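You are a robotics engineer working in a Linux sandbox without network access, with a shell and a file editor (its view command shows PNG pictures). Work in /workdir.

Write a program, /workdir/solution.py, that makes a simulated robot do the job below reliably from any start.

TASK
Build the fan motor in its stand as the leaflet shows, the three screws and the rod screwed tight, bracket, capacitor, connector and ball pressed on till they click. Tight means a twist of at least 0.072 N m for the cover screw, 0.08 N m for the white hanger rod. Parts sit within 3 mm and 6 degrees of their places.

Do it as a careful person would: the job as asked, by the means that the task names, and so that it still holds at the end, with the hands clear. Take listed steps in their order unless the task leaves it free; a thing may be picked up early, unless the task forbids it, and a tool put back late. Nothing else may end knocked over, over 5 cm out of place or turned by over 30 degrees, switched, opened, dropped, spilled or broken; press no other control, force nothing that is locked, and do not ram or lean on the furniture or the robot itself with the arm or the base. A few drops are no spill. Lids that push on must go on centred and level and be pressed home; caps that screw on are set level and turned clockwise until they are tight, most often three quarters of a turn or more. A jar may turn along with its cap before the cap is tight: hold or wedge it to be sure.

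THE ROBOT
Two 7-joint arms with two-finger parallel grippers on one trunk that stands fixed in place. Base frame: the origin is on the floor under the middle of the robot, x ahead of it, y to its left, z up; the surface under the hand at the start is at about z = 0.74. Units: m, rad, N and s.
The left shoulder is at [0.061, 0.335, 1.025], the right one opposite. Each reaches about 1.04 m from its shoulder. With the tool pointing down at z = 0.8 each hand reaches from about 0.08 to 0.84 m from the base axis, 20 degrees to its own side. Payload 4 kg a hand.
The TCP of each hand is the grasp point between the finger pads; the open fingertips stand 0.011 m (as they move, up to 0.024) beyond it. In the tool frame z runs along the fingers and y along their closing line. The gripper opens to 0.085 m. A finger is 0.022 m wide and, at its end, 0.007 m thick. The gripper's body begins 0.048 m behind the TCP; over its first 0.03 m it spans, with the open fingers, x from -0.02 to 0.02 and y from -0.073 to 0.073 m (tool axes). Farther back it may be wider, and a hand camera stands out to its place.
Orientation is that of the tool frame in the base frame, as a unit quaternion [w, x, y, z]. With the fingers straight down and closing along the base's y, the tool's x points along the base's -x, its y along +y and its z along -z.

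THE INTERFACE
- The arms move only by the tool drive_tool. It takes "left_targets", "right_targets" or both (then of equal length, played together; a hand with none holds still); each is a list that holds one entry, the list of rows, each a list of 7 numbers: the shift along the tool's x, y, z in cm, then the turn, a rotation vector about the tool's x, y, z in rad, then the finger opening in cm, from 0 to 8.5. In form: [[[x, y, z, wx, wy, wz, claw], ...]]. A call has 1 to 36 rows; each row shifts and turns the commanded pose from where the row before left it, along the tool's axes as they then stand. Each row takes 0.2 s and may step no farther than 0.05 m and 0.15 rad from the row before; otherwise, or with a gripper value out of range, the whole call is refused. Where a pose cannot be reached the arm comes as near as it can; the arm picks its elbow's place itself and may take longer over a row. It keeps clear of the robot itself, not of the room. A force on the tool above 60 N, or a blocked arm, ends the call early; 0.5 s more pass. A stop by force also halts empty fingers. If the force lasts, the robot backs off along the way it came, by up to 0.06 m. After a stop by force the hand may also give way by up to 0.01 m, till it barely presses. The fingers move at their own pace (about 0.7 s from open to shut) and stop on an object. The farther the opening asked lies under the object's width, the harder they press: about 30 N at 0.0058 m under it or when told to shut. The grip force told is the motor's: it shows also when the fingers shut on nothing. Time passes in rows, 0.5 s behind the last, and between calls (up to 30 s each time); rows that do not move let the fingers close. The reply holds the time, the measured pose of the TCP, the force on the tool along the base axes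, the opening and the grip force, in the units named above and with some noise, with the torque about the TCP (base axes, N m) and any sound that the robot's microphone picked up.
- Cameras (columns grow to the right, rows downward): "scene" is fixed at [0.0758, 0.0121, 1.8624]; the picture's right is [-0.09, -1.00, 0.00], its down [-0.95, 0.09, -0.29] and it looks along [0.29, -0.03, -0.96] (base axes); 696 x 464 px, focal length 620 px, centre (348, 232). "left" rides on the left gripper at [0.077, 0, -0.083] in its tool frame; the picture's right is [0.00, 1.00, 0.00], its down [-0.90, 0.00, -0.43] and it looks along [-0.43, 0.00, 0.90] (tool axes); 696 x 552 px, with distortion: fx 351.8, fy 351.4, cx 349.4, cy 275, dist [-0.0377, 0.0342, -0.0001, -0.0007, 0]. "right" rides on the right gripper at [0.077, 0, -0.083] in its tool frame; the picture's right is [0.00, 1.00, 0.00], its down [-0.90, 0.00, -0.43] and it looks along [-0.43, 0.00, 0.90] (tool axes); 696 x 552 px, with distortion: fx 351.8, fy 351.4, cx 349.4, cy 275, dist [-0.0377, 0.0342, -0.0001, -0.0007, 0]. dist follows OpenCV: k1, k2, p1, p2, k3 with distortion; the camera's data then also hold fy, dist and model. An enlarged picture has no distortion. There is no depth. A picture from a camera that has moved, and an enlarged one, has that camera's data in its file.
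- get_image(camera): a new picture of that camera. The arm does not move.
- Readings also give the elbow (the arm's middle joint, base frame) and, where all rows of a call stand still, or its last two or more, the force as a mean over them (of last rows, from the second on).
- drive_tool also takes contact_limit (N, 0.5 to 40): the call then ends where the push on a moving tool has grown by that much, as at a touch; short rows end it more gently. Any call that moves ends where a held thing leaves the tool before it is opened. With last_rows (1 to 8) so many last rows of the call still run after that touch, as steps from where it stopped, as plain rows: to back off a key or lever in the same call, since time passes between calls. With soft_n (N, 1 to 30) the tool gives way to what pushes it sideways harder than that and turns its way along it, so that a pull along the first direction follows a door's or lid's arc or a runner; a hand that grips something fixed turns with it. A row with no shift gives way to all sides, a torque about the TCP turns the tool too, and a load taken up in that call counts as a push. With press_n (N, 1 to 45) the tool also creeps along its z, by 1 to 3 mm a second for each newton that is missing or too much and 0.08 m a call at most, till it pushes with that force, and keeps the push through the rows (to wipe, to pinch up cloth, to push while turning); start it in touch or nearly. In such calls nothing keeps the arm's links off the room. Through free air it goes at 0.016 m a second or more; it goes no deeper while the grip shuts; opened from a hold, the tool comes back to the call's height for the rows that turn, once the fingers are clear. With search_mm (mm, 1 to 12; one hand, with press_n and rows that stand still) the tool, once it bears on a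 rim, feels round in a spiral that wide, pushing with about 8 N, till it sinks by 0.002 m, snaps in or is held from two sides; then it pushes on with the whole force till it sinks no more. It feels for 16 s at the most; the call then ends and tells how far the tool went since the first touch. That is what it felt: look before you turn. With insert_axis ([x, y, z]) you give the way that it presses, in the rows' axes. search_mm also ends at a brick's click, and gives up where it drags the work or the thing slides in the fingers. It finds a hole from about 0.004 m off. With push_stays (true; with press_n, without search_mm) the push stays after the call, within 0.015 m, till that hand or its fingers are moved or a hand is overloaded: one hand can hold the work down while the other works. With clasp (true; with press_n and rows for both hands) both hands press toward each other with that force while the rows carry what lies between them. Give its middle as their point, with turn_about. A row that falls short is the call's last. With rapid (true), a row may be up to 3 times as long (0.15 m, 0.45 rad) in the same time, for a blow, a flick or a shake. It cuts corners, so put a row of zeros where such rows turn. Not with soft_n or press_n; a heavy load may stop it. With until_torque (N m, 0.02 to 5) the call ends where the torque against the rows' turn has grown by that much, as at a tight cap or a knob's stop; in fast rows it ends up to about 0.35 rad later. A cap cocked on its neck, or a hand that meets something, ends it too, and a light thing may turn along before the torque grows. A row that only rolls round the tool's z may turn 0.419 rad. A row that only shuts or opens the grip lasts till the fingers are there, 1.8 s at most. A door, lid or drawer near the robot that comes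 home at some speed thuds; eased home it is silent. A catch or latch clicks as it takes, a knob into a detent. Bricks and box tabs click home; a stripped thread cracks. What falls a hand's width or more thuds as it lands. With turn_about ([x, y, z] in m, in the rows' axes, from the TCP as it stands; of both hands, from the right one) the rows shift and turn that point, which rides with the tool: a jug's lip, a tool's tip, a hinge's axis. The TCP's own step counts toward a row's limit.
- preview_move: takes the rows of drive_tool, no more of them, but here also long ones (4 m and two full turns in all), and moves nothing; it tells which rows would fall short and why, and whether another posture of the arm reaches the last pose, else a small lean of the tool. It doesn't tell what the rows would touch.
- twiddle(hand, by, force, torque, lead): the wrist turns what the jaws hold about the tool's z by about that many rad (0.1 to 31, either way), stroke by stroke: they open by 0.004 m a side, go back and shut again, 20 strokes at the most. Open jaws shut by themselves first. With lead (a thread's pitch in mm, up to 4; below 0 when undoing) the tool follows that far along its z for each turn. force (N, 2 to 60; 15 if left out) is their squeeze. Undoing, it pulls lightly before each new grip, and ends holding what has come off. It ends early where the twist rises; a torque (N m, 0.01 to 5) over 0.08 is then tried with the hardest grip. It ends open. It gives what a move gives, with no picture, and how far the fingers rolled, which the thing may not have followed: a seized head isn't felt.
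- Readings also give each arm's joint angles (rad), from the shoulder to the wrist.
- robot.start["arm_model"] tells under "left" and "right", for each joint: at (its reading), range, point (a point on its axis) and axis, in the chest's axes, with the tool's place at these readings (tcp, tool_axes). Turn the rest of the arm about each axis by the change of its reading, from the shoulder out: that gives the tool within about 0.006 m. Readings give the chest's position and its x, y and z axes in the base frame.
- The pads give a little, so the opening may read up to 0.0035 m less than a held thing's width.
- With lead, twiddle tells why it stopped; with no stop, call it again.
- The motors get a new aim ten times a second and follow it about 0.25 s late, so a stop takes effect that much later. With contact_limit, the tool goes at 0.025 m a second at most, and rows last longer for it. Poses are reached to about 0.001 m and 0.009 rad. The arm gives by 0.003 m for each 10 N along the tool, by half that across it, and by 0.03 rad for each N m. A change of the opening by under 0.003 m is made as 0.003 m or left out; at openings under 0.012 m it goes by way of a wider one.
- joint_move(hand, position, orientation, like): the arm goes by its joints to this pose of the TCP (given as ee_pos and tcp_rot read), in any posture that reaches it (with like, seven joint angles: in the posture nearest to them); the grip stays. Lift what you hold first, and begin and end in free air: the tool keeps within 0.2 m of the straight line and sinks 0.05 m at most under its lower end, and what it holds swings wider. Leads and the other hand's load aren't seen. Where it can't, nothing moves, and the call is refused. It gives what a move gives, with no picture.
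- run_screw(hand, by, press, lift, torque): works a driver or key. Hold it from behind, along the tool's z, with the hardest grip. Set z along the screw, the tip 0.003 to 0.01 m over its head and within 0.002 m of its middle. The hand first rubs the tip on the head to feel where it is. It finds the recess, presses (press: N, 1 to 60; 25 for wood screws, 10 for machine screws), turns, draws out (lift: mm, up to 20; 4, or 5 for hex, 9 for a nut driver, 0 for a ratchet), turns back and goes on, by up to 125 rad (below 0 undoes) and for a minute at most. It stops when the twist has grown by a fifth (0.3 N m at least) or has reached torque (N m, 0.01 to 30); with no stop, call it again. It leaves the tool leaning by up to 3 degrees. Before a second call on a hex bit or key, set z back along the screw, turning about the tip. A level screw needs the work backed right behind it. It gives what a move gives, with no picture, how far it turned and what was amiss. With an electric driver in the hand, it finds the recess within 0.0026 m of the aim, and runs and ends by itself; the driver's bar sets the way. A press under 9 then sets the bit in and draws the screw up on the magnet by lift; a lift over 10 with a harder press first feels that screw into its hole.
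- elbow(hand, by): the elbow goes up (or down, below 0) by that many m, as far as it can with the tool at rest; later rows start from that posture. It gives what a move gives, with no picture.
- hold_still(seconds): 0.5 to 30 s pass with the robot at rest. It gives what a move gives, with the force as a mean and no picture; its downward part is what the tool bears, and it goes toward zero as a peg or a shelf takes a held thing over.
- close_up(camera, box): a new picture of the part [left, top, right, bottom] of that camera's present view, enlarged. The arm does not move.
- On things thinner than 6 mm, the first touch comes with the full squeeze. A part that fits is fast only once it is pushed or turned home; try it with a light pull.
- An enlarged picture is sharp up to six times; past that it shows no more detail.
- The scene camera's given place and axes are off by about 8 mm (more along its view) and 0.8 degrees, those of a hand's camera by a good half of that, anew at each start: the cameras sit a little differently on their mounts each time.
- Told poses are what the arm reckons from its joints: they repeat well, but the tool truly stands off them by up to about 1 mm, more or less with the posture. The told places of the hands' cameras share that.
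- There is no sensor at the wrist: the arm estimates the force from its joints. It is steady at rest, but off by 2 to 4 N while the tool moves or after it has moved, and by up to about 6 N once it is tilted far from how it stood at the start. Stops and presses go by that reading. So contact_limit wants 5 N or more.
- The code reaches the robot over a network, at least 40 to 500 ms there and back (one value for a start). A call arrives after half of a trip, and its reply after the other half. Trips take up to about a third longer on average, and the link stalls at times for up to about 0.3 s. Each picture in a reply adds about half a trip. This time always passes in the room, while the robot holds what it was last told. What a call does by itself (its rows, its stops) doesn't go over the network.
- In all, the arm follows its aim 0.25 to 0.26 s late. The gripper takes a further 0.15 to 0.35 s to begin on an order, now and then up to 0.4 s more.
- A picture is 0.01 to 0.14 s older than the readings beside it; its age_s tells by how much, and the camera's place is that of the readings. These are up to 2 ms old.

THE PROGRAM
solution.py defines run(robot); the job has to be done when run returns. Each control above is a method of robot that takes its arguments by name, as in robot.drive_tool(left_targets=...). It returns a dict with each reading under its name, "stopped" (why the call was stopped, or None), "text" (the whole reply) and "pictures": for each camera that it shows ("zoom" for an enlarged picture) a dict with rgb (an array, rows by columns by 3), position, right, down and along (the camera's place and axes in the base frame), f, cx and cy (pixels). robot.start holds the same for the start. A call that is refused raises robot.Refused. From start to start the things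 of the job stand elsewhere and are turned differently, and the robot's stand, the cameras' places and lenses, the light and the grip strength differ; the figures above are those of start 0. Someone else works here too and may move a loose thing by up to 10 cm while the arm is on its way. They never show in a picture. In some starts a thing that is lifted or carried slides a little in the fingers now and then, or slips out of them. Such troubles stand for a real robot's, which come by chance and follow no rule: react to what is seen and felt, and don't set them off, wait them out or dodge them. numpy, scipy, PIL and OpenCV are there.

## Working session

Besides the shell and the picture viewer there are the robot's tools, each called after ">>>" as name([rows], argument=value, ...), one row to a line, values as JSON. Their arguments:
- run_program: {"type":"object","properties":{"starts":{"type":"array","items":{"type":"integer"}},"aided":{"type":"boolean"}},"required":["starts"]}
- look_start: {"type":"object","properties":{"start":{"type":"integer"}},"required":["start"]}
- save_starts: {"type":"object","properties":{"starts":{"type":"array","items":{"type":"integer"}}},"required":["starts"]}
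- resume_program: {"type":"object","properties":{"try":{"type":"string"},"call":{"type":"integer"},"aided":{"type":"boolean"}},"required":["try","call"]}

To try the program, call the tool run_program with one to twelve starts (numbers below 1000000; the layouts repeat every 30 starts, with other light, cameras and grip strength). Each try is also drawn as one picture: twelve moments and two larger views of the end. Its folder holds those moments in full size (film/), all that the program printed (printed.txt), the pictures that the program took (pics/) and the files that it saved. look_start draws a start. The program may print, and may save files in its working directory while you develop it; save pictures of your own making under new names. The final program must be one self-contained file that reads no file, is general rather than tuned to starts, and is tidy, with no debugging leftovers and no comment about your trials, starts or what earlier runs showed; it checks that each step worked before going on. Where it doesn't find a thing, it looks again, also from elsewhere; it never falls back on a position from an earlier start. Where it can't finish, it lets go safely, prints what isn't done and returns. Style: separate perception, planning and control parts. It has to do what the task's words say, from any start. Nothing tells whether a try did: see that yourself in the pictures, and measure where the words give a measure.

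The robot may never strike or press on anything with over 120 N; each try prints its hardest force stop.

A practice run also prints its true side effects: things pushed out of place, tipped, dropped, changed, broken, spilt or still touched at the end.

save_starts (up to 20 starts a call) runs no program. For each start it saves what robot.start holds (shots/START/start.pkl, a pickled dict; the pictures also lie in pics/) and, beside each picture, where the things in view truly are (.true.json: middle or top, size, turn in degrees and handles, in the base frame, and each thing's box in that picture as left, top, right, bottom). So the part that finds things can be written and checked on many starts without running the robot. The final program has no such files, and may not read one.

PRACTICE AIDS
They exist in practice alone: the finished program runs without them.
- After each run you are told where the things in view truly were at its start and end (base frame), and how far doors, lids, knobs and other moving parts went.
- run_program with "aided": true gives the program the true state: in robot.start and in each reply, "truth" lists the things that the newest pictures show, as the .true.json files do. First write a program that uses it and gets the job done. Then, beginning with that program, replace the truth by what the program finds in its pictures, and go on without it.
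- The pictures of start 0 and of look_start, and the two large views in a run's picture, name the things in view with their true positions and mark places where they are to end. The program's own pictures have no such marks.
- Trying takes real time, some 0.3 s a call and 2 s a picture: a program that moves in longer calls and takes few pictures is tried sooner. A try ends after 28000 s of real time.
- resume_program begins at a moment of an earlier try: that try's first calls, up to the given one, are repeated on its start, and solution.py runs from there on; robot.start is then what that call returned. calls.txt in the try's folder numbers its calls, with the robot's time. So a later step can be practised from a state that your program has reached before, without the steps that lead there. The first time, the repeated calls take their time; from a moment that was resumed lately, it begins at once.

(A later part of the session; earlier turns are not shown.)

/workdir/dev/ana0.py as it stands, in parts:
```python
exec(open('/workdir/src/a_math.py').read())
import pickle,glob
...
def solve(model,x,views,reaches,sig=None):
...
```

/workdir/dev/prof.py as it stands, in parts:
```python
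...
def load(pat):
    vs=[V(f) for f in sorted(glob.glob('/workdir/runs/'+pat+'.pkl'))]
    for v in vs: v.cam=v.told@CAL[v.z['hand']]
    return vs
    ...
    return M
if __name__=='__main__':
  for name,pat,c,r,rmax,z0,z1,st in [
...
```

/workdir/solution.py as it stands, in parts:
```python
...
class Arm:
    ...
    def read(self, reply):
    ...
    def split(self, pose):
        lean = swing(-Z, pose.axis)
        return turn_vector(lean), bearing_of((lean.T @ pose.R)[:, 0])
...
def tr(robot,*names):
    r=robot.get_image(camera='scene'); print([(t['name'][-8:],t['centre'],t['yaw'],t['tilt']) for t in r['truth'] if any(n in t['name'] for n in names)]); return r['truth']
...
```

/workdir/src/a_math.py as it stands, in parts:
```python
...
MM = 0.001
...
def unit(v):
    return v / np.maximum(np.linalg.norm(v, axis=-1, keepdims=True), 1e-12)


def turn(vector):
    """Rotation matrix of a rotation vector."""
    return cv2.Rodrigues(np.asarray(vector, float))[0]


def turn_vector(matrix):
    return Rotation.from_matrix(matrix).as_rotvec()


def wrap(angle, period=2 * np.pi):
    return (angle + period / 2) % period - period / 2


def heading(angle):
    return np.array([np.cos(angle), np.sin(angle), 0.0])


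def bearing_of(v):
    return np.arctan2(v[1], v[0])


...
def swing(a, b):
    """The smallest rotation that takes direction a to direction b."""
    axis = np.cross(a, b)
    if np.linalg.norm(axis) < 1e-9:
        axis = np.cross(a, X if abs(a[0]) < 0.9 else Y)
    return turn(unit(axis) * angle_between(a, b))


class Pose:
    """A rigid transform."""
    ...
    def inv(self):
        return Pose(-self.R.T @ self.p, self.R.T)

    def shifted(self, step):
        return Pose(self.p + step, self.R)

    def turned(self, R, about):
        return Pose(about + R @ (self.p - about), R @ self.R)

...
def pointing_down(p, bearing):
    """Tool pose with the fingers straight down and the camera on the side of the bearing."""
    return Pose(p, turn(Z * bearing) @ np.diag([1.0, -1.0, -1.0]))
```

View /tmp/m1.png

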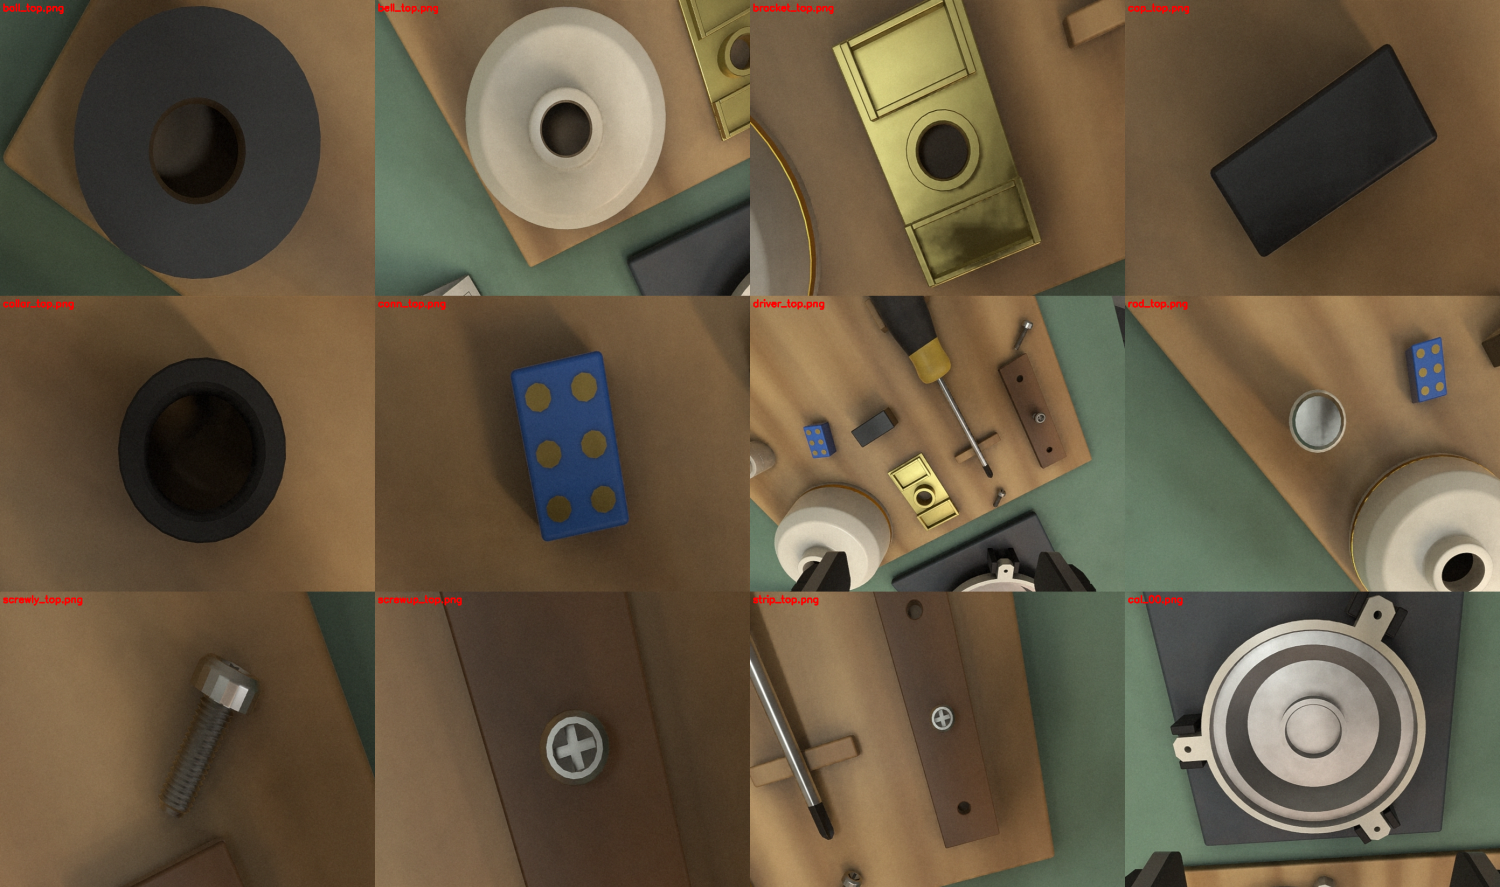

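View /tmp/m2.png

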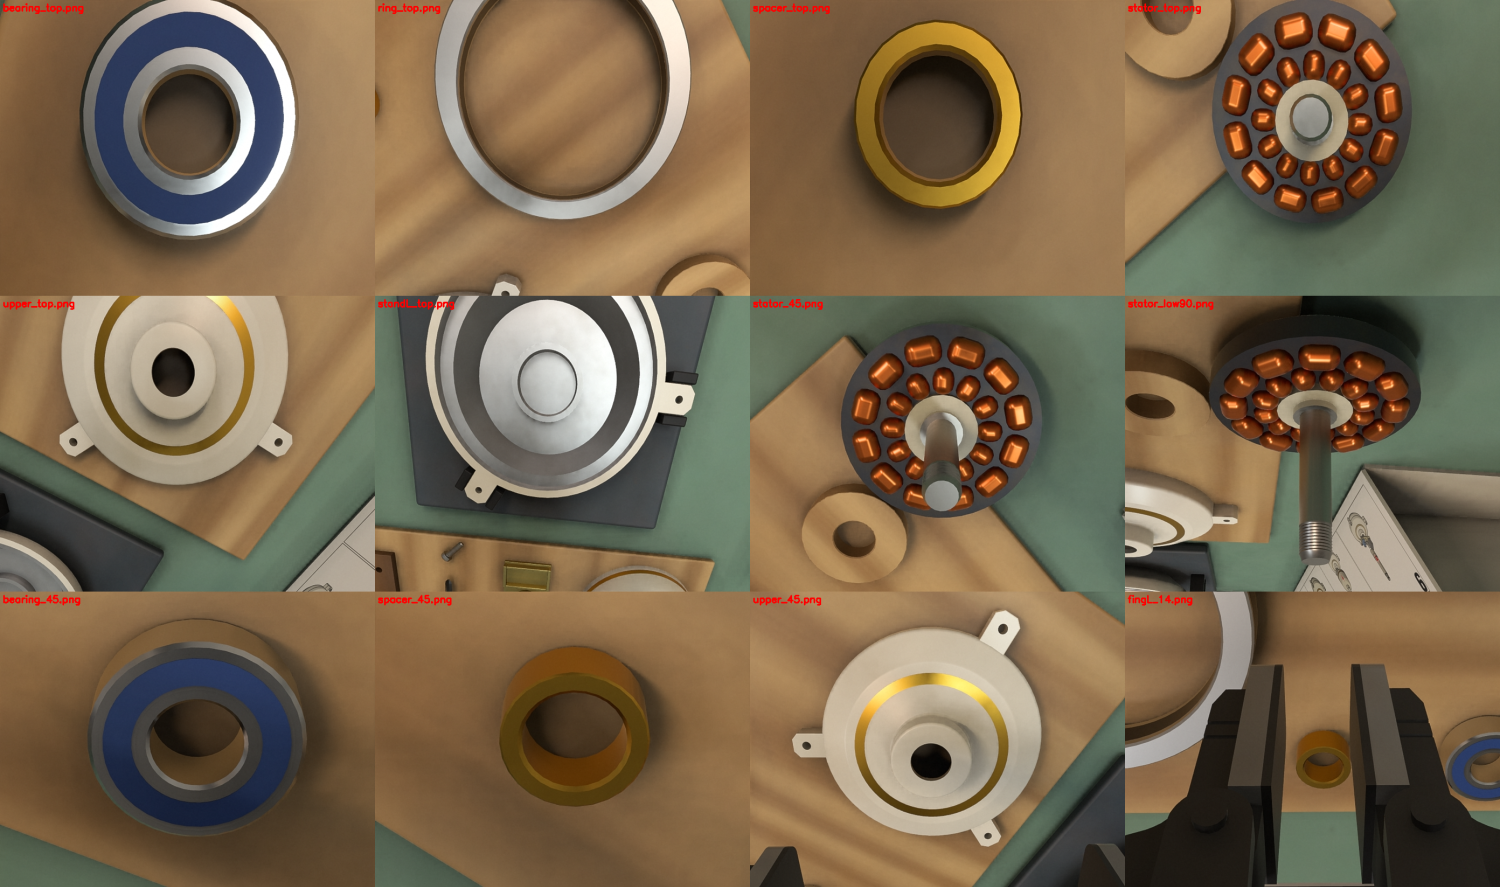

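```bash
cd /workdir; python3 -c "
import pickle,numpy as np
np.set_printoptions(precision=4,suppress=True,linewidth=160)
s=pickle.load(open('shots/0/start.pkl','rb'))
print([k for k in s])
for h in ('left','right'):
    m=s['arm_model'][h]
    for k in m: print(h,k,np.array(m[k]) if not isinstance(m[k],str) else m[k])
print([k for k in s['arm_model']])
for i in range(30):
    s=pickle.load(open(f'shots/{i}/start.pkl','rb'))
    p=s['pictures']['left']
    print(i,s['left_ee_pos'],s['right_ee_pos'],s['chest position'],np.array(s['chest axes'])[0],[ (k,p[k]) for k in p if k in('f','fy','cx','cy','dist')])
"; grep -n joint_move runs/019_start0/calls.txt | head; head -20 runs/019_start0/calls.txt | cut -c1-200; cat dev/cal2.py
```

```text
['stopped', 'text', 'clock', 'left_ee_pos', 'left_tcp_rot', 'left_force', 'left_moment', 'left_opening', 'left_gripper_force', 'left_joint angles', 'left_elbow', 'right_ee_pos', 'right_tcp_rot', 'right_force', 'right_moment', 'right_opening', 'right_gripper_force', 'right_joint angles', 'right_elbow', 'chest position', 'chest axes', 'pictures', 'arm_model']
left at [ 0.2442  0.3443 -0.3883  1.3806  0.1283  1.4429  2.514 ]
left range [[-3.0543  3.0543]
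 [-2.1991  2.1991]
 [-3.0543  3.0543]
 [ 0.0349  2.5307]
 [-3.0543  3.0543]
 [-2.042   2.042 ]
 [-3.0543  3.0543]]
left point [[ 0.06    0.33   -0.1284]
 [ 0.0613  0.3352  0.    ]
 [ 0.1318  0.3242  0.198 ]
 [ 0.1971  0.3019  0.3969]
 [ 0.3606  0.1752  0.3708]
 [ 0.4455  0.1133  0.3572]
 [ 0.4451  0.1132  0.1897]]
left axis [[ 0.      0.     -1.    ]
 [ 0.2417  0.9703  0.    ]
 [ 0.3276 -0.0816  0.9413]
 [ 0.5695  0.812  -0.1278]
 [ 0.8022 -0.5829 -0.1288]
 [ 0.5877  0.8091 -0.0009]
 [-0.0016  0.     -1.    ]]
left slides [False False False False False False False]
left tcp [0.4449 0.1132 0.0477]
left tool_axes [[-1.      0.0006  0.0016]
 [ 0.0006  1.      0.    ]
 [-0.0016  0.     -1.    ]]
right at [ 1.9324 -0.6159  1.3043  1.6394  0.5953  1.667   2.5182]
right range [[-3.0543  3.0543]
 [-2.1991  2.1991]
 [-3.0543  3.0543]
 [ 0.0349  2.5307]
 [-3.0543  3.0543]
 [-2.042   2.042 ]
 [-3.0543  3.0543]]
right point [[ 0.06   -0.33   -0.1284]
 [ 0.065  -0.3281  0.    ]
 [ 0.114  -0.4395  0.1717]
 [ 0.1537 -0.5491  0.347 ]
 [ 0.3192 -0.4245  0.3705]
 [ 0.4049 -0.3631  0.3807]
 [ 0.4049 -0.3631  0.2132]]
right axis [[ 0.      0.      1.    ]
 [-0.9353 -0.3538  0.    ]
 [-0.2044  0.5404 -0.8162]
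 [-0.5249  0.6433  0.5573]
 [-0.8103 -0.5781 -0.0959]
 [-0.5807  0.8141 -0.0011]
 [-0.0005  0.001   1.    ]]
right slides [False False False False False False False]
right tcp [ 0.405  -0.3633  0.0712]
right tool_axes [[-1.      0.0038 -0.0005]
 [ 0.0038  1.     -0.001 ]
 [ 0.0005 -0.001  -1.    ]]
['left', 'right']
0 [0.445, 0.1133, 1.0725] [0.4052, -0.3631, 1.0959] [0.0001, -0.0001, 1.0248] [1.     0.0004 0.    ] [('f', 351.8), ('cx', 349.4), ('cy', 275.0), ('fy', 351.4), ('dist', array([-0.0377,  0.0342, -0.0001, -0.0007,  0.    ]))]
1 [0.4489, 0.3057, 1.1007] [0.5112, -0.1839, 1.0178] [0.0002, 0.0, 1.0247] [1. 0. 0.] [('f', 351.8), ('cx', 349.4), ('cy', 275.0), ('fy', 351.4), ('dist', array([-0.0377,  0.0342, -0.0001, -0.0007,  0.    ]))]
2 [0.489, 0.2372, 1.0619] [0.5114, -0.1825, 1.0145] [0.0, 0.0002, 1.0249] [1. 0. 0.] [('f', 351.8), ('cx', 349.4), ('cy', 275.0), ('fy', 351.4), ('dist', array([-0.0377,  0.0342, -0.0001, -0.0007,  0.    ]))]
3 [0.447, 0.1077, 1.0806] [0.5326, -0.2625, 0.9999] [-0.0001, -0.0001, 1.0247] [1. 0. 0.] [('f', 351.8), ('cx', 349.4), ('cy', 275.0), ('fy', 351.4), ('dist', array([-0.0377,  0.0342, -0.0001, -0.0007,  0.    ]))]
4 [0.4449, 0.1157, 1.0472] [0.4237, -0.341, 1.0726] [0.0001, 0.0, 1.0248] [1.     0.0004 0.    ] [('f', 351.8), ('cx', 349.4), ('cy', 275.0), ('fy', 351.4), ('dist', array([-0.0377,  0.0342, -0.0001, -0.0007,  0.    ]))]
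5 [0.5263, 0.135, 1.0314] [0.4704, -0.2728, 1.049] [0.0, -0.0, 1.0249] [1.     0.0004 0.    ] [('f', 351.8), ('cx', 349.4), ('cy', 275.0), ('fy', 351.4), ('dist', array([-0.0377,  0.0342, -0.0001, -0.0007,  0.    ]))]
6 [0.3759, -0.0077, 1.0189] [0.4777, -0.406, 1.0626] [0.0001, -0.0, 1.0248] [1. 0. 0.] [('f', 351.8), ('cx', 349.4), ('cy', 275.0), ('fy', 351.4), ('dist', array([-0.0377,  0.0342, -0.0001, -0.0007,  0.    ]))]
7 [0.4978, 0.2181, 1.0309] [0.5081, -0.1925, 1.0388] [0.0003, -0.0001, 1.0247] [1. 0. 0.] [('f', 351.8), ('cx', 349.4), ('cy', 275.0), ('fy', 351.4), ('dist', array([-0.0377,  0.0342, -0.0001, -0.0007,  0.    ]))]
8 [0.4527, 0.0825, 1.0412] [0.5243, -0.3443, 1.0034] [0.0001, -0.0001, 1.025] [1.     0.0004 0.    ] [('f', 351.8), ('cx', 349.4), ('cy', 275.0), ('fy', 351.4), ('dist', array([-0.0377,  0.0342, -0.0001, -0.0007,  0.    ]))]
9 [0.4776, 0.2586, 1.0146] [0.4276, -0.1688, 1.0962] [0.0001, 0.0, 1.0247] [1.     0.0004 0.    ] [('f', 351.8), ('cx', 349.4), ('cy', 275.0), ('fy', 351.4), ('dist', array([-0.0377,  0.0342, -0.0001, -0.0007,  0.    ]))]
10 [0.4321, 0.1583, 1.0631] [0.5088, -0.191, 1.0085] [0.0, -0.0001, 1.0248] [1. 0. 0.] [('f', 351.8), ('cx', 349.4), ('cy', 275.0), ('fy', 351.4), ('dist', array([-0.0377,  0.0342, -0.0001, -0.0007,  0.    ]))]
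11 [0.4321, 0.1573, 1.0979] [0.4928, -0.2291, 1.0478] [0.0001, 0.0, 1.0249] [1.     0.0004 0.    ] [('f', 351.8), ('cx', 349.4), ('cy', 275.0), ('fy', 351.4), ('dist', array([-0.0377,  0.0342, -0.0001, -0.0007,  0.    ]))]
12 [0.4472, 0.1074, 1.0318] [0.4684, -0.2761, 1.0776] [-0.0001, -0.0001, 1.0248] [1.     0.0004 0.    ] [('f', 351.8), ('cx', 349.4), ('cy', 275.0), ('fy', 351.4), ('dist', array([-0.0377,  0.0342, -0.0001, -0.0007,  0.    ]))]
13 [0.444, 0.1201, 1.059] [0.4174, -0.1924, 1.0932] [0.0, 0.0001, 1.0247] [1.     0.0004 0.    ] [('f', 351.8), ('cx', 349.4), ('cy', 275.0), ('fy', 351.4), ('dist', array([-0.0377,  0.0342, -0.0001, -0.0007,  0.    ]))]
14 [0.438, 0.1402, 1.0679] [0.5087, -0.1916, 1.0195] [0.0001, 0.0001, 1.0248] [1. 0. 0.] [('f', 351.8), ('cx', 349.4), ('cy', 275.0), ('fy', 351.4), ('dist', array([-0.0377,  0.0342, -0.0001, -0.0007,  0.    ]))]
15 [0.4926, 0.2296, 1.0004] [0.4527, -0.0799, 1.0302] [0.0002, 0.0, 1.0248] [1.     0.0004 0.    ] [('f', 351.8), ('cx', 349.4), ('cy', 275.0), ('fy', 351.4), ('dist', array([-0.0377,  0.0342, -0.0001, -0.0007,  0.    ]))]
16 [0.508, 0.3676, 1.035] [0.5275, -0.1277, 1.031] [-0.0001, 0.0001, 1.0248] [1.     0.0004 0.    ] [('f', 351.8), ('cx', 349.4), ('cy', 275.0), ('fy', 351.4), ('dist', array([-0.0377,  0.0342, -0.0001, -0.0007,  0.    ]))]
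17 [0.4592, 0.2909, 1.0979] [0.4454, -0.1125, 1.0883] [0.0002, -0.0001, 1.0249] [1. 0. 0.] [('f', 351.8), ('cx', 349.4), ('cy', 275.0), ('fy', 351.4), ('dist', array([-0.0377,  0.0342, -0.0001, -0.0007,  0.    ]))]
18 [0.4903, 0.2342, 1.0113] [0.4321, -0.1565, 1.1015] [-0.0001, 0.0001, 1.0248] [1. 0. 0.] [('f', 351.8), ('cx', 349.4), ('cy', 275.0), ('fy', 351.4), ('dist', array([-0.0377,  0.0342, -0.0001, -0.0007,  0.    ]))]
19 [0.4151, 0.1981, 1.0995] [0.4835, -0.248, 1.075] [0.0, 0.0002, 1.0247] [1.     0.0004 0.    ] [('f', 351.8), ('cx', 349.4), ('cy', 275.0), ('fy', 351.4), ('dist', array([-0.0377,  0.0342, -0.0001, -0.0007,  0.    ]))]
20 [0.5383, 0.0766, 1.0551] [0.526, -0.3524, 1.0232] [0.0001, 0.0, 1.0246] [1.     0.0004 0.    ] [('f', 351.8), ('cx', 349.4), ('cy', 275.0), ('fy', 351.4), ('dist', array([-0.0377,  0.0342, -0.0001, -0.0007,  0.    ]))]
21 [0.5341, 0.0991, 1.0001] [0.4639, -0.284, 1.0777] [0.0, 0.0001, 1.0248] [1.     0.0004 0.    ] [('f', 351.8), ('cx', 349.4), ('cy', 275.0), ('fy', 351.4), ('dist', array([-0.0377,  0.0342, -0.0001, -0.0007,  0.    ]))]
22 [0.5292, 0.1233, 1.0028] [0.4797, -0.2554, 1.0317] [-0.0001, -0.0002, 1.0247] [1.     0.0004 0.    ] [('f', 351.8), ('cx', 349.4), ('cy', 275.0), ('fy', 351.4), ('dist', array([-0.0377,  0.0342, -0.0001, -0.0007,  0.    ]))]
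23 [0.454, 0.073, 1.024] [0.5319, -0.4567, 1.0224] [-0.0, 0.0001, 1.0249] [1.     0.0004 0.    ] [('f', 351.8), ('cx', 349.4), ('cy', 275.0), ('fy', 351.4), ('dist', array([-0.0377,  0.0342, -0.0001, -0.0007,  0.    ]))]
24 [0.4856, 0.2432, 1.0366] [0.4473, -0.1066, 1.0513] [0.0, -0.0, 1.0248] [1.     0.0004 0.    ] [('f', 351.8), ('cx', 349.4), ('cy', 275.0), ('fy', 351.4), ('dist', array([-0.0377,  0.0342, -0.0001, -0.0007,  0.    ]))]
25 [0.5096, 0.1898, 1.0352] [0.4095, -0.2097, 1.0899] [0.0001, -0.0001, 1.0248] [1.     0.0004 0.    ] [('f', 351.8), ('cx', 349.4), ('cy', 275.0), ('fy', 351.4), ('dist', array([-0.0377,  0.0342, -0.0001, -0.0007,  0.    ]))]
26 [0.4113, 0.2072, 1.0884] [0.445, -0.1161, 1.1017] [-0.0, -0.0, 1.0245] [1. 0. 0.] [('f', 351.8), ('cx', 349.4), ('cy', 275.0), ('fy', 351.4), ('dist', array([-0.0377,  0.0342, -0.0001, -0.0007,  0.    ]))]
27 [0.5308, 0.1148, 0.9997] [0.4398, -0.319, 1.0913] [-0.0002, -0.0003, 1.0249] [1.     0.0004 0.    ] [('f', 351.8), ('cx', 349.4), ('cy', 275.0), ('fy', 351.4), ('dist', array([-0.0377,  0.0342, -0.0001, -0.0007,  0.    ]))]
28 [0.4622, 0.2856, 1.0115] [0.4431, -0.1218, 1.0622] [0.0001, -0.0, 1.0247] [1.     0.0004 0.    ] [('f', 351.8), ('cx', 349.4), ('cy', 275.0), ('fy', 351.4), ('dist', array([-0.0377,  0.0342, -0.0001, -0.0007,  0.    ]))]
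29 [0.4503, 0.095, 1.0469] [0.519, -0.2988, 1.0246] [0.0, 0.0, 1.0248] [1. 0. 0.] [('f', 351.8), ('cx', 349.4), ('cy', 275.0), ('fy', 351.4), ('dist', array([-0.0377,  0.0342, -0.0001, -0.0007,  0.    ]))]
1:1 8.5 s joint_move
2:2 18.5 s joint_move
1 8.5 s joint_move
2 18.5 s joint_move
3 20.8 s drive_tool
4 23.0 s drive_tool
5 24.5 s hold_still
6 27.8 s drive_tool
7 29.3 s hold_still
8 30.5 s drive_tool
9 32.0 s hold_still
10 33.2 s drive_tool
11 34.7 s hold_still
12 35.9 s drive_tool
13 37.4 s hold_still
14 38.5 s drive_tool
15 40.1 s hold_still
16 41.9 s drive_tool
17 45.5 s drive_tool
18 46.7 s elbow
19 48.4 s drive_tool
20 49.6 s drive_tool
exec(open('/workdir/dev/ana0.py').read())
import sys
views=[V(f) for f in sorted(glob.glob('/workdir/runs/008_start0/cal_*.pkl'))]
def geo(x):
    P,T=zip(circ(x[0],0),circ(x[1],0),*[circ(x[2],0,12,x[3]*heading(a*2*np.pi/3)) for a in range(3)])
    return np.vstack(P),np.vstack(T)
G=[.068,.0631,.00206,.078]
res={}
for v in views:
    def m(x,v):
        P,T=geo(G); o=Pose(x[:3],turn(x[3:6])); return v.told,o@P,T@o.R.T
    best=None
    P,T=geo(G)
    g=np.hypot(v.gx,v.gy).sum(2); g=cv2.GaussianBlur(np.minimum(g,0.3),(0,0),1.5)
    for z in np.arange(.771,.795,.001):
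        dx,dy=np.meshgrid(np.arange(-10,10.1,.5),np.arange(-10,10.1,.5)); c=np.c_[.467+dx.ravel()*MM,.007+dy.ravel()*MM,0*dx.ravel()+z]
        s=samp(g,v.proj(c[:,None]+P[None])).mean(1); k=s.argmax()
        if best is None or s[k]>best[0]: best=(s[k],c[k])
    x,per=solve(m,[*best[1],0,0,0],[v],[1.5,1,.7,.5,.5,.3]); res[v.name]=x
    mm=np.array([0,-0.9026*0.077-0.4305*-0.083,-0.4305*0.077+0.9026*-0.083])
    print(v.name,x*1000,np.array(per[0][1:]),(v.told.p-v.tool.p-v.told.R@mm)*1e3)
from scipy.optimize import least_squares
def f(x,vs,w=0.05):
    out=[]
    for v in vs:
        cam=v.told@Pose(x[:3],turn(x[3:6])); o=cam@v.told.inv()@Pose(res[v.name][:3],turn(res[v.name][3:]))
        out.append(np.r_[o.p-x[6:9],(turn_vector(o.R)-[0,0,x[9]])*w])
    return np.concatenate(out+[x[:6]*1e-2])
for vs in (views,views[:16],views[:7]):
    x=least_squares(f,np.r_[np.zeros(6),.477,.007,.781,0],args=(vs,)).x; print(x*1000)
    print(np.round(f(x,views,1)[:-6].reshape(-1,6)*1000,2))
    if vs is views: pickle.dump(x,open('/workdir/dev/calR.pkl','wb'))
print('-----')
for al in (0,0.25,0.5,0.75,1):
    def told(v): return Pose((1-al)*v.told.p+al*(v.tool.p+v.told.R@mm),v.told.R)
    def f(x,vs,w=0.05):
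        out=[]
        for v in vs:
            cam=told(v)@Pose(x[:3],turn(x[3:6])); o=cam@v.told.inv()@Pose(res[v.name][:3],turn(res[v.name][3:]))
            out.append(np.r_[o.p-x[6:9],(turn_vector(o.R)-[0,0,x[9]])*w])
        return np.concatenate(out+[x[:6]*1e-2])
    x=least_squares(f,np.r_[np.zeros(6),.477,.007,.781,0],args=(views,)).x; print(al,x*1000,f(x,views,1)[:-6].reshape(-1,6).std(0)*1000)
print(np.array([ (v.tool.R.T@v.told.R).ravel() for v in views]).mean(0).reshape(3,3).T)
print(np.array([ turn_vector(v.tool.R.T@v.told.R) for v in views]).std(0))
```

```bash
cd /workdir; cat > src/f_control.py <<'EOF'


# ======================================================================================
# Control: the arms
# ======================================================================================

class Failure(Exception):
    """A step did not work out."""


class Linkage:
    """Kinematics of one arm."""

    def __init__(self, model, chest, side):
        self.model, self.chest, self.side = model, chest, side
        self.limits = np.array(model['range'])
        self.shoulder = chest @ np.array([*model['point'][0][:2], model['point'][1][2]])
        self.tool = Pose(model['tcp'], orthonormal(np.array(model['tool_axes']).T))

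    def forward(self, joints):
        pose, points, axes = self.chest, [], []
        for at, point, axis, angle in zip(self.model['at'], self.model['point'], self.model['axis'], joints):
            point, axis = np.array(point), unit(np.array(axis))
            points.append(pose @ point)
            axes.append(pose.R @ axis)
            pose = pose @ Pose().turned(turn(axis * (angle - at)), point)
        return pose @ self.tool, np.array(points), np.array(axes)

    def azimuth(self, point):
        return bearing_of(point - self.shoulder)

    def posture(self, goal):
        """Joint angles that reach the goal with the elbow up, or None."""
        wrist = goal.p - goal.axis * WRIST_TO_TCP
        if np.linalg.norm(wrist - self.shoulder) > ARM_REACH:
            return None
        azimuth = self.azimuth(wrist)
        roll = wrap(lean_and_bearing(goal)[1] - azimuth)
        joints = np.array([-self.side * azimuth, 0.5, 0, 1.6, 0, 1.1, -self.side * roll])
        for _ in range(25):
            pose, points, axes = self.forward(joints)
            error = np.r_[goal.p - pose.p, turn_vector(goal.R @ pose.R.T)]
            if np.linalg.norm(error) < 2 * MM:
                return joints if np.all(np.abs(joints) < self.limits[:, 1] - 0.1) else None
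            jacobian = np.vstack([np.cross(axes, pose.p - points).T, axes.T]) * [1, 1, 0, 1, 1, 1, 1]
            step = np.linalg.solve(jacobian.T @ jacobian + 1e-4 * np.eye(7), jacobian.T @ error)
            joints += step * min(1, 0.4 / np.abs(step).max())
        return None


class Link:
    """Passes calls on to the robot and keeps its latest readings."""

    def __init__(self, robot):
        self.robot, self.readings = robot, robot.start

    def act(self, control, **arguments):
        try:
            self.readings = getattr(self.robot, control)(**arguments)
        except self.robot.Refused as refusal:
            raise Failure(f'{control} was refused: {refusal}')
        return self.readings


class Hand:
    """One arm with its gripper and camera."""

    def __init__(self, link, name):
        self.link, self.name = link, name
        self.side = 1 if name == 'left' else -1
        start = link.robot.start
        chest = Pose(start['chest position'], orthonormal(np.array(start['chest axes']).T))
        self.arm = Linkage(start['arm_model'][name], chest, self.side)
        self.aim = self.pose
        self.claw = self.opening
        self.camera_error = Pose()

    def reading(self, what):
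        return np.array(self.link.readings[f'{self.name}_{what}'])

    @property
    def pose(self):
        return Pose(self.reading('ee_pos'), Rotation.from_quat(np.roll(self.reading('tcp_rot'), -1)).as_matrix())

    @property
    def opening(self):
        return float(self.reading('opening'))

    def play(self, poses, rest=0, **options):
        """Runs through the poses row by row. Tells whether the robot ended that early."""
        rows, claw = [], min(self.claw, FULL_OPENING) * 100
        for pose in poses:
            step, self.aim = self.aim.inv() @ pose, pose
            rows.append([*(step.p * 100).tolist(), *turn_vector(step.R).tolist(), claw])
        rows += [[0] * 6 + [claw]] * rest
        for first in range(0, len(rows), 36):
            targets = {f'{self.name}_targets': [rows[first:first + 36]]}
            if self.link.act('drive_tool', **targets, **options)['stopped']:
                self.aim = self.pose
                return True
        return False

    def line(self, goal, step):
        """Poses on the straight way to the goal, rolling the way that the wrist has room for."""
        (lean, bearing), (new_lean, new_bearing) = lean_and_bearing(self.aim), lean_and_bearing(goal)
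        roll = wrap(new_bearing - bearing)
        if abs(roll) > 0.3:
            here, there = (self.arm.azimuth(pose.p - pose.axis * WRIST_TO_TCP) for pose in (self.aim, goal))
            roll = there + wrap(new_bearing - there) - here - wrap(bearing - here)
        shift, tip = goal.p - self.aim.p, new_lean - lean
        count = int(np.ceil(max(np.linalg.norm(shift) / step, (abs(roll) + np.linalg.norm(tip)) / 0.14, 1)))
        weights = np.ones(count) if count < 3 else np.r_[0.4, np.ones(count), 0.4]
        return [Pose(self.aim.p + t * shift, turn(lean + t * tip) @ pointing_down(Z, bearing + t * roll).R)
                for t in np.cumsum(weights) / weights.sum()]

    def move(self, goal, step=40 * MM, rest=0):
        """A straight move through free air, in legs short enough to keep the elbow up."""
        poses = self.line(goal, step)
        legs = 1 + int(np.linalg.norm(turn_vector(self.aim.R.T @ goal.R)) / 1.2)
        for number, leg in enumerate(np.array_split(poses, legs), 1):
            if self.play(leg, rest if number == legs else 0):
                raise Failure(f'the {self.name} hand was stopped: {self.link.readings["stopped"]}')
            miss = self.aim.inv() @ self.pose
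            if np.linalg.norm(miss.p) > 8 * MM or np.linalg.norm(turn_vector(miss.R)) > 0.1:
                self.aim = self.pose
                raise Failure(f'the {self.name} hand cannot reach {goal.p.round(3)}')
            self.raise_elbow()

    def raise_elbow(self):
        wrist = self.pose.p - self.pose.axis * WRIST_TO_TCP
        sideways = unit(np.cross(Z, wrist - self.arm.shoulder))
        if abs((self.reading('elbow') - self.arm.shoulder) @ sideways) > 0.10:
            self.link.act('elbow', hand=self.name, by=0.3)

    def swing_to(self, goal):
        """A move by the joints, high above the bench, into the posture with the elbow up."""
        joints = self.arm.posture(goal)
        if joints is None:
            raise Failure(f'the {self.name} hand cannot reach {goal.p.round(3)}')
        self.link.act('joint_move', hand=self.name, position=goal.p.tolist(), like=joints.tolist(),
                      orientation=np.roll(Rotation.from_matrix(goal.R).as_quat(), 1).tolist())
        self.aim = goal if np.linalg.norm(self.pose.p - goal.p) < 3 * MM else self.pose

    def set_claw(self, opening):
        self.claw = opening
        self.play([], rest=2)

    def picture(self, point, radius):
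        """An enlarged picture of what lies within the radius round the point."""
        seen = (self.pose @ CAMERA_ON_TOOL @ self.camera_error).inv() @ point
        lens = self.link.robot.start['pictures'][self.name]
        size = np.array(lens['rgb'].shape[1::-1])
        ray = seen[:2] / seen[2]
        middle = np.array([lens['cx'], lens['cy']]) + lens['f'] * ray * (1 + lens['dist'][0] * ray @ ray)
        half = size * np.clip(radius * lens['f'] * np.linalg.norm(seen) / seen[2] ** 2 / size[1], 1 / 12, 1 / 2)
        middle = np.clip(middle, half, size - half)
        reply = self.link.robot.close_up(camera=self.name, box=np.r_[middle - half, middle + half].tolist())
        return View(reply['pictures']['zoom'], self.camera_error, self.pose, self.opening)
EOF
python3 - <<'EOF'
s=open('/workdir/src/a_math.py').read()
s=s.replace('''def wrap(''','''def orthonormal(matrix):
    left, _, right = np.linalg.svd(matrix)
    return left @ right


def wrap(''')
s=s.rstrip('\n')+'''


def lean_and_bearing(tool):
    """Splits a tool's orientation into its lean from straight down and its bearing."""
    lean = swing(-Z, tool.axis)
    return turn_vector(lean), bearing_of((lean.T @ tool.R)[:, 0])
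'''
s=s.replace("    axis = np.cross(a, b)\n    if np.linalg.norm(axis) < 1e-9:","    axis = np.cross(a, b)\n    if np.linalg.norm(axis) < 1e-9:")
open('/workdir/src/a_math.py','w').write(s)
EOF
cat > dev/t_collect.py <<'EOF'
import pickle, time
np.set_printoptions(precision=4,suppress=True,linewidth=160)
WRIST_TO_TCP=0.3095; ARM_REACH=0.715; FULL_OPENING=0.085
CAMERA_ON_TOOL = Pose([0.077, 0, -0.083], np.array([[0, 1, 0], [-0.9028, 0, -0.43], [-0.43, 0, 0.9028]]).T)
class View:
    def __init__(s,z,err,tool,opening): s.z=dict(z); s.z['tool']=(tool.p,tool.R); s.z['opening']=opening
class Spy:
    def __init__(s,robot): s.r=robot; s.start=robot.start; s.Refused=robot.Refused; s.truth=None
    def __getattr__(s,n):
        def f(**k):
            r=getattr(s.r,n)(**k)
            if r.get('truth'): s.truth=r['truth']
            return r
        return f
def run(robot):
    t0=time.time()
    robot=Spy(robot); link=Link(robot); L,R=Hand(link,'left'),Hand(link,'right')
    data={}; things={}
    def note(tr):
        for o in (tr['things'] if isinstance(tr,dict) else tr):
            if not any(k[0]==o['name'] and np.linalg.norm(np.array(v['centre'])-o['centre'])<0.01 for k,v in things.items()): things[(o['name'],len(things))]=o
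    note(robot.start['truth'])
    def shot(h,name,p,rad):
        v=h.picture(np.array(p),rad); v.z['hand']=h.name; v.z['truth']=robot.truth; data[name]=v.z
        if robot.truth: note(robot.truth)
    def look(h,name,p,rad,height,off=0.0,db=0.0,lean=0.0):
        p=np.array(p); b=h.arm.azimuth(p)+db
        g=pointing_down(p+Z*(height-0.083)+heading(b)*(off-0.077),b)
        for l in np.arange(0,0.7,0.1):
            gg=g.turned(turn(heading(h.arm.azimuth(p)-np.pi/2)*(l+lean)),g@CAMERA_ON_TOOL.p if not lean else p)
            if h.arm.posture(gg) is not None: break
        try:
            h.move(gg,rest=2); shot(h,name,p,rad)
        except Failure as e: print(name,e)
    def park(h): h.swing_to(pointing_down([0.30,0.42*h.side,1.08],0.2*h.side))
    park(R); print('t',link.readings['clock'])
    L.swing_to(pointing_down([0.42,0.10,1.12],-0.5)); print('t',link.readings['clock'])
    shot(L,'wide',[0.40,0.1,0.75],1.0)
    c=[o for k,o in things.items() if k[0]=='upper motor cover'][0]
    org=np.r_[np.array(c['centre'][:2])-[0.067,0.218],0]; ax=org+[0.0175,0.0077,0.781]
    data['org']=org
    for h in (L,R):
        for i,(H,off,db,lean) in enumerate([(0.26,0.05,0,0),(0.19,0.05,-1.2,0),(0.19,0.05,1.2,0),(0.2,0.05,0,0.4)]):
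            look(h,f'cal{h.name}{i}',ax,0.095,H,off,db,lean)
        tiles=[(-0.08,0.2),(-0.08,0.4),(0.14,0.4),(0.14,0.2)] if h is L else [(-0.08,-0.18),(-0.08,-0.37),(0.1,-0.37),(0.1,-0.18)]
        for i,(x,y) in enumerate(tiles): look(h,f'tile{h.name}{i}',org+[x,y,0.75],0.135,0.34,0.06)
        print('t',link.readings['clock'],time.time()-t0)
        for k,o in list(things.items()):
            p=np.array(o['centre']); rel=p-org
            if (rel[1]>0)!=(h is L): continue
            n=k[0].split()[-1]
            if n not in ('screw','capacitor','stator','spacer','bearing','connector','collar','ball','bracket'): continue
            if n=='bearing' and abs(rel[1]-0.163)<0.01: continue
            rad={'stator':0.075,'bracket':0.055,'ball':0.04}.get(n,0.032); H=0.24 if n=='stator' else 0.2
            look(h,f'{n}{k[1]}a',p,rad,H,0.0)
            if n in('stator','spacer','bearing','capacitor','screw'): look(h,f'{n}{k[1]}b',p,rad,H,0.09)
        h.move(h.aim.shifted(Z*(1.0-h.aim.p[2]))) if h.arm.posture(h.aim.shifted(Z*(1.0-h.aim.p[2]))) is not None else None
        h.move(pointing_down([0.30,0.42*h.side,1.08],0.2*h.side))
        print('t',link.readings['clock'],time.time()-t0)
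    data['things']=list(things.values())
    pickle.dump(data,open('data.pkl','wb'))
EOF
cat src/a_math.py src/f_control.py dev/t_collect.py > solution.py; python3 -c "
exec(open('solution.py').read())
import pickle
s=pickle.load(open('shots/0/start.pkl','rb'))
for n,side in (('left',1),('right',-1)):
    a=Linkage(s['arm_model'][n],Pose([0,0,1.025]),side)
    t=time.time()
    print(a.posture(pointing_down([0.5,0.0,0.9],0.3)),a.posture(pointing_down([0.3,0.42*side,1.08],0.2*side)),a.posture(pointing_down([0.45,0.,1.0],-side*0).turned(turn(X*-side*0.8),np.array([0.45,0,1.0]))),time.time()-t)
"
```

```text
[ 0.6411  0.6914  0.      1.3395 -0.0001  1.1106 -0.9409] [-0.364  -0.1276  0.      1.8677 -0.      1.4014  0.1641] [ 0.2671  0.3919  0.      1.8621 -1.0245  0.9439  0.3932] 0.004419088363647461
[ 0.6409  0.6913  0.      1.3399 -0.0001  1.1104 -0.3409] [-0.3643 -0.1277  0.      1.8679 -0.0001  1.4014  0.1643] [ 0.2671  0.3919  0.      1.8626 -1.0248  0.9436  0.3935] 0.003370046615600586
```

>>> run_program(starts=[1,2,11,24], aided=true)

```text
start 1: the program ran to its end; ended at 139 s after 81 calls; force stops 0; side effects: none; picture: runs/020_start1/film.png
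truly, at the start (base frame, m): ball bearing middle [0.438, 0.313, 0.753], turned -90.0 degrees; rotor ring middle [0.503, 0.533, 0.755], turned -90.0 degrees; wound stator middle [0.653, 0.533, 0.802], turned -90.0 degrees; brass spacer middle [0.389, 0.513, 0.745], turned -25.0 degrees; ball bearing middle [0.438, 0.383, 0.753], turned -90.0 degrees; upper motor cover middle [0.617, 0.368, 0.766], turned -90.0 degrees; black collar middle [0.421, -0.185, 0.757], turned 21.0 degrees; white bell cover middle [0.663, -0.028, 0.783], turned -90.0 degrees; cover screw middle [0.458, -0.171, 0.752], turned -155.0 degrees; cover screw middle [0.43, 0.028, 0.751], turned -38.0 degrees; cover screw middle [0.446, -0.232, 0.752], turned -151.0 degrees; clip bracket middle [0.563, -0.018, 0.755], turned -90.0 degrees; black box capacitor middle [0.563, -0.098, 0.761], turned -90.0 degrees; blue connector middle [0.503, -0.251, 0.757], turned 15.0 degrees; white hanger rod middle [0.678, -0.133, 0.807], turned -90.0 degrees; black hanger ball middle [0.562, -0.222, 0.759], turned 50.0 degrees
truly, at the end (base frame, m): ball bearing middle [0.438, 0.313, 0.753], turned -90.0 degrees; rotor ring middle [0.503, 0.533, 0.755], turned -90.0 degrees; wound stator middle [0.653, 0.533, 0.802], turned -90.0 degrees; brass spacer middle [0.389, 0.513, 0.745], turned -25.0 degrees; ball bearing middle [0.438, 0.383, 0.753], turned -90.0 degrees; upper motor cover middle [0.617, 0.368, 0.766], turned -90.0 degrees; black collar middle [0.421, -0.185, 0.757], turned 21.0 degrees; white bell cover middle [0.663, -0.028, 0.783], turned -90.0 degrees; cover screw middle [0.458, -0.171, 0.752], turned -155.0 degrees; cover screw middle [0.43, 0.028, 0.751], turned -38.0 degrees; cover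 screw middle [0.446, -0.232, 0.752], turned -151.0 degrees; clip bracket middle [0.563, -0.018, 0.755], turned -90.0 degrees; black box capacitor middle [0.563, -0.098, 0.761], turned -90.0 degrees; blue connector middle [0.503, -0.251, 0.757], turned 15.0 degrees; white hanger rod middle [0.678, -0.133, 0.807], turned -90.0 degrees; black hanger ball middle [0.562, -0.222, 0.759], turned 50.0 degrees
t 7.6
t 16.4
t 47.7 19.90457510948181
t 69.4 30.119734525680542
t 101.7 44.98812484741211
t 139.2 63.5038857460022

start 2: the program ran to its end; ended at 155 s after 82 calls; force stops 0; side effects: none; picture: runs/020_start2/film.png
truly, at the start (base frame, m): ball bearing middle [0.438, 0.263, 0.753], turned -90.0 degrees; rotor ring middle [0.503, 0.483, 0.755], turned -90.0 degrees; wound stator middle [0.733, 0.475, 0.796], turned 114.0 degrees; brass spacer middle [0.397, 0.471, 0.75], turned -136.0 degrees; ball bearing middle [0.438, 0.333, 0.753], turned -90.0 degrees; upper motor cover middle [0.617, 0.318, 0.766], turned -90.0 degrees; black collar middle [0.413, -0.073, 0.757], turned 139.0 degrees; white bell cover middle [0.663, -0.078, 0.783], turned -90.0 degrees; cover screw middle [0.551, -0.142, 0.752], turned 83.0 degrees; cover screw middle [0.422, -0.226, 0.752], turned -91.0 degrees; cover screw middle [0.443, -0.199, 0.752], turned -3.0 degrees; clip bracket middle [0.563, -0.068, 0.755], turned -90.0 degrees; black box capacitor middle [0.443, -0.252, 0.756], turned 84.0 degrees; blue connector middle [0.567, -0.3, 0.757], turned -88.0 degrees; white hanger rod middle [0.678, -0.183, 0.807], turned -90.0 degrees; black hanger ball middle [0.639, -0.287, 0.759], turned 11.0 degrees
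truly, at the end (base frame, m): ball bearing middle [0.438, 0.263, 0.753], turned -90.0 degrees; rotor ring middle [0.503, 0.483, 0.755], turned -90.0 degrees; wound stator middle [0.733, 0.475, 0.796], turned 114.0 degrees; brass spacer middle [0.397, 0.471, 0.75], turned -136.0 degrees; ball bearing middle [0.438, 0.333, 0.753], turned -90.0 degrees; upper motor cover middle [0.617, 0.318, 0.766], turned -90.0 degrees; black collar middle [0.413, -0.073, 0.757], turned 139.0 degrees; white bell cover middle [0.663, -0.078, 0.783], turned -90.0 degrees; cover screw middle [0.551, -0.142, 0.752], turned 83.0 degrees; cover screw middle [0.422, -0.226, 0.752], turned -91.0 degrees; cover screw middle [0.443, -0.199, 0.752], turned -3.0 degrees; clip bracket middle [0.563, -0.068, 0.755], turned -90.0 degrees; black box capacitor middle [0.443, -0.252, 0.756], turned 84.0 degrees; white hanger rod middle [0.678, -0.183, 0.807], turned -90.0 degrees; black hanger ball middle [0.639, -0.287, 0.759], turned 11.0 degrees; motor parts board middle [0.563, 0.398, 0.75], turned -90.0 degrees
t 7.6
t 16.6
t 51.2 19.80148410797119
t 76.3 30.877171516418457
t 113.0 46.58234763145447
t 154.8 65.76657795906067

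start 11: the program ran to its end; ended at 158 s after 82 calls; force stops 0; side effects: none; picture: runs/020_start11/film.png
truly, at the start (base frame, m): ball bearing middle [0.438, 0.163, 0.753], turned -90.0 degrees; rotor ring middle [0.503, 0.383, 0.755], turned -90.0 degrees; wound stator middle [0.653, 0.383, 0.802], turned -90.0 degrees; brass spacer middle [0.438, 0.298, 0.753], turned -90.0 degrees; ball bearing middle [0.396, 0.391, 0.751], turned -81.0 degrees; upper motor cover middle [0.617, 0.218, 0.766], turned -90.0 degrees; black collar middle [0.439, -0.256, 0.757], turned 0.0 degrees; white bell cover middle [0.663, -0.178, 0.783], turned -90.0 degrees; cover screw middle [0.438, -0.148, 0.758], turned -90.0 degrees; cover screw middle [0.481, -0.129, 0.751], turned 65.0 degrees; cover screw middle [0.549, -0.231, 0.751], turned 55.0 degrees; clip bracket middle [0.563, -0.168, 0.755], turned -90.0 degrees; black box capacitor middle [0.43, -0.103, 0.753], turned 90.0 degrees; blue connector middle [0.622, -0.269, 0.757], turned 112.0 degrees; white hanger rod middle [0.678, -0.283, 0.807], turned -90.0 degrees; black hanger ball middle [0.7, -0.383, 0.759], turned -150.0 degrees
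truly, at the end (base frame, m): ball bearing middle [0.438, 0.163, 0.753], turned -90.0 degrees; rotor ring middle [0.503, 0.383, 0.755], turned -90.0 degrees; wound stator middle [0.653, 0.383, 0.802], turned -90.0 degrees; brass spacer middle [0.438, 0.298, 0.753], turned -90.0 degrees; ball bearing middle [0.396, 0.391, 0.751], turned -81.0 degrees; upper motor cover middle [0.617, 0.218, 0.766], turned -90.0 degrees; black collar middle [0.439, -0.256, 0.757], turned 0.0 degrees; white bell cover middle [0.663, -0.178, 0.783], turned -90.0 degrees; cover screw middle [0.438, -0.148, 0.758], turned -90.0 degrees; cover screw middle [0.481, -0.129, 0.751], turned 65.0 degrees; cover screw middle [0.549, -0.231, 0.751], turned 55.0 degrees; clip bracket middle [0.563, -0.168, 0.755], turned -90.0 degrees; black box capacitor middle [0.43, -0.103, 0.753], turned 90.0 degrees; blue connector middle [0.622, -0.269, 0.757], turned 112.0 degrees; white hanger rod middle [0.678, -0.283, 0.807], turned -90.0 degrees; black hanger ball middle [0.7, -0.383, 0.759], turned -150.0 degrees
t 7.8
t 16.2
t 51.2 19.722397327423096
t 75.9 30.191066026687622
t 114.3 46.20647311210632
t 157.4 65.62776279449463

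start 24: the program ran to its end; ended at 145 s after 81 calls; force stops 0; side effects: none; picture: runs/020_start24/film.png
truly, at the start (base frame, m): ball bearing middle [0.438, 0.313, 0.753], turned -90.0 degrees; rotor ring middle [0.503, 0.533, 0.755], turned -90.0 degrees; wound stator middle [0.772, 0.545, 0.792], turned -138.0 degrees; brass spacer middle [0.438, 0.448, 0.753], turned -90.0 degrees; ball bearing middle [0.438, 0.383, 0.753], turned -90.0 degrees; upper motor cover middle [0.617, 0.368, 0.766], turned -90.0 degrees; black collar middle [0.451, -0.185, 0.757], turned -89.0 degrees; white bell cover middle [0.663, -0.028, 0.783], turned -90.0 degrees; cover screw middle [0.438, 0.002, 0.758], turned -90.0 degrees; cover screw middle [0.435, -0.126, 0.752], turned -153.0 degrees; cover screw middle [0.438, -0.068, 0.758], turned -90.0 degrees; clip bracket middle [0.563, -0.018, 0.755], turned -90.0 degrees; black box capacitor middle [0.563, -0.098, 0.761], turned -90.0 degrees; blue connector middle [0.563, -0.251, 0.757], turned -54.0 degrees; white hanger rod middle [0.678, -0.133, 0.807], turned -90.0 degrees; black hanger ball middle [0.657, -0.186, 0.759], turned 89.0 degrees
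truly, at the end (base frame, m): ball bearing middle [0.438, 0.313, 0.753], turned -90.0 degrees; rotor ring middle [0.503, 0.533, 0.755], turned -90.0 degrees; wound stator middle [0.772, 0.545, 0.792], turned -138.0 degrees; brass spacer middle [0.438, 0.448, 0.753], turned -90.0 degrees; ball bearing middle [0.438, 0.383, 0.753], turned -90.0 degrees; upper motor cover middle [0.617, 0.368, 0.766], turned -90.0 degrees; black collar middle [0.451, -0.185, 0.757], turned -89.0 degrees; white bell cover middle [0.663, -0.028, 0.783], turned -90.0 degrees; cover screw middle [0.438, 0.002, 0.758], turned -90.0 degrees; cover screw middle [0.435, -0.126, 0.752], turned -153.0 degrees; cover screw middle [0.438, -0.068, 0.758], turned -90.0 degrees; clip bracket middle [0.563, -0.018, 0.755], turned -90.0 degrees; black box capacitor middle [0.563, -0.098, 0.761], turned -90.0 degrees; blue connector middle [0.563, -0.251, 0.757], turned -54.0 degrees; white hanger rod middle [0.678, -0.133, 0.807], turned -90.0 degrees; black hanger ball middle [0.657, -0.186, 0.759], turned 89.0 degrees
t 7.4
t 16.4
t 49.3 21.085106372833252
t 72.6 32.057945251464844
t 106.4 47.40512466430664
t 145.2 66.03223609924316
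```

```bash
cd /workdir; cat > dev/show.py <<'EOF'
import sys,pickle,cv2,numpy as np,fnmatch,glob
def montage(ims,ncol,out,W=1500):
    ims=[np.ascontiguousarray(i) for i in ims]
    h=max(i.shape[0] for i in ims); w=max(i.shape[1] for i in ims)
    ims=[cv2.copyMakeBorder(i,0,h-i.shape[0],0,w-i.shape[1],0) for i in ims]
    while len(ims)%ncol: ims.append(np.zeros_like(ims[0]))
    M=np.vstack([np.hstack(ims[i:i+ncol]) for i in range(0,len(ims),ncol)])
    if M.shape[1]>W: s=W/M.shape[1]; M=cv2.resize(M,None,fx=s,fy=s,interpolation=cv2.INTER_AREA)
    cv2.imwrite(out,M)
if __name__=='__main__':
    ims=[]
    for f in sys.argv[3].split(','):
      for g in sorted(glob.glob(f'/workdir/runs/{f}/data.pkl')):
        d=pickle.load(open(g,'rb'))
        for k in d:
            if any(fnmatch.fnmatch(k,p) for p in sys.argv[4:]):
                im=np.ascontiguousarray(d[k]['rgb'][:,:,::-1]); cv2.putText(im,g.split('/')[-2][9:]+' '+k,(5,30),0,1,(0,0,255),2); ims.append(im)
    montage(ims,int(sys.argv[2]),sys.argv[1])
EOF
python3 dev/show.py /tmp/m1.png 4 020_start2 'wide' 'cal*' 'tile*'; python3 dev/show.py /tmp/m2.png 6 020_start2,020_start11 'cap*' 'screw*' 'stator*' 'spacer*' 'bearing*'
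```

```text
(no output)
```

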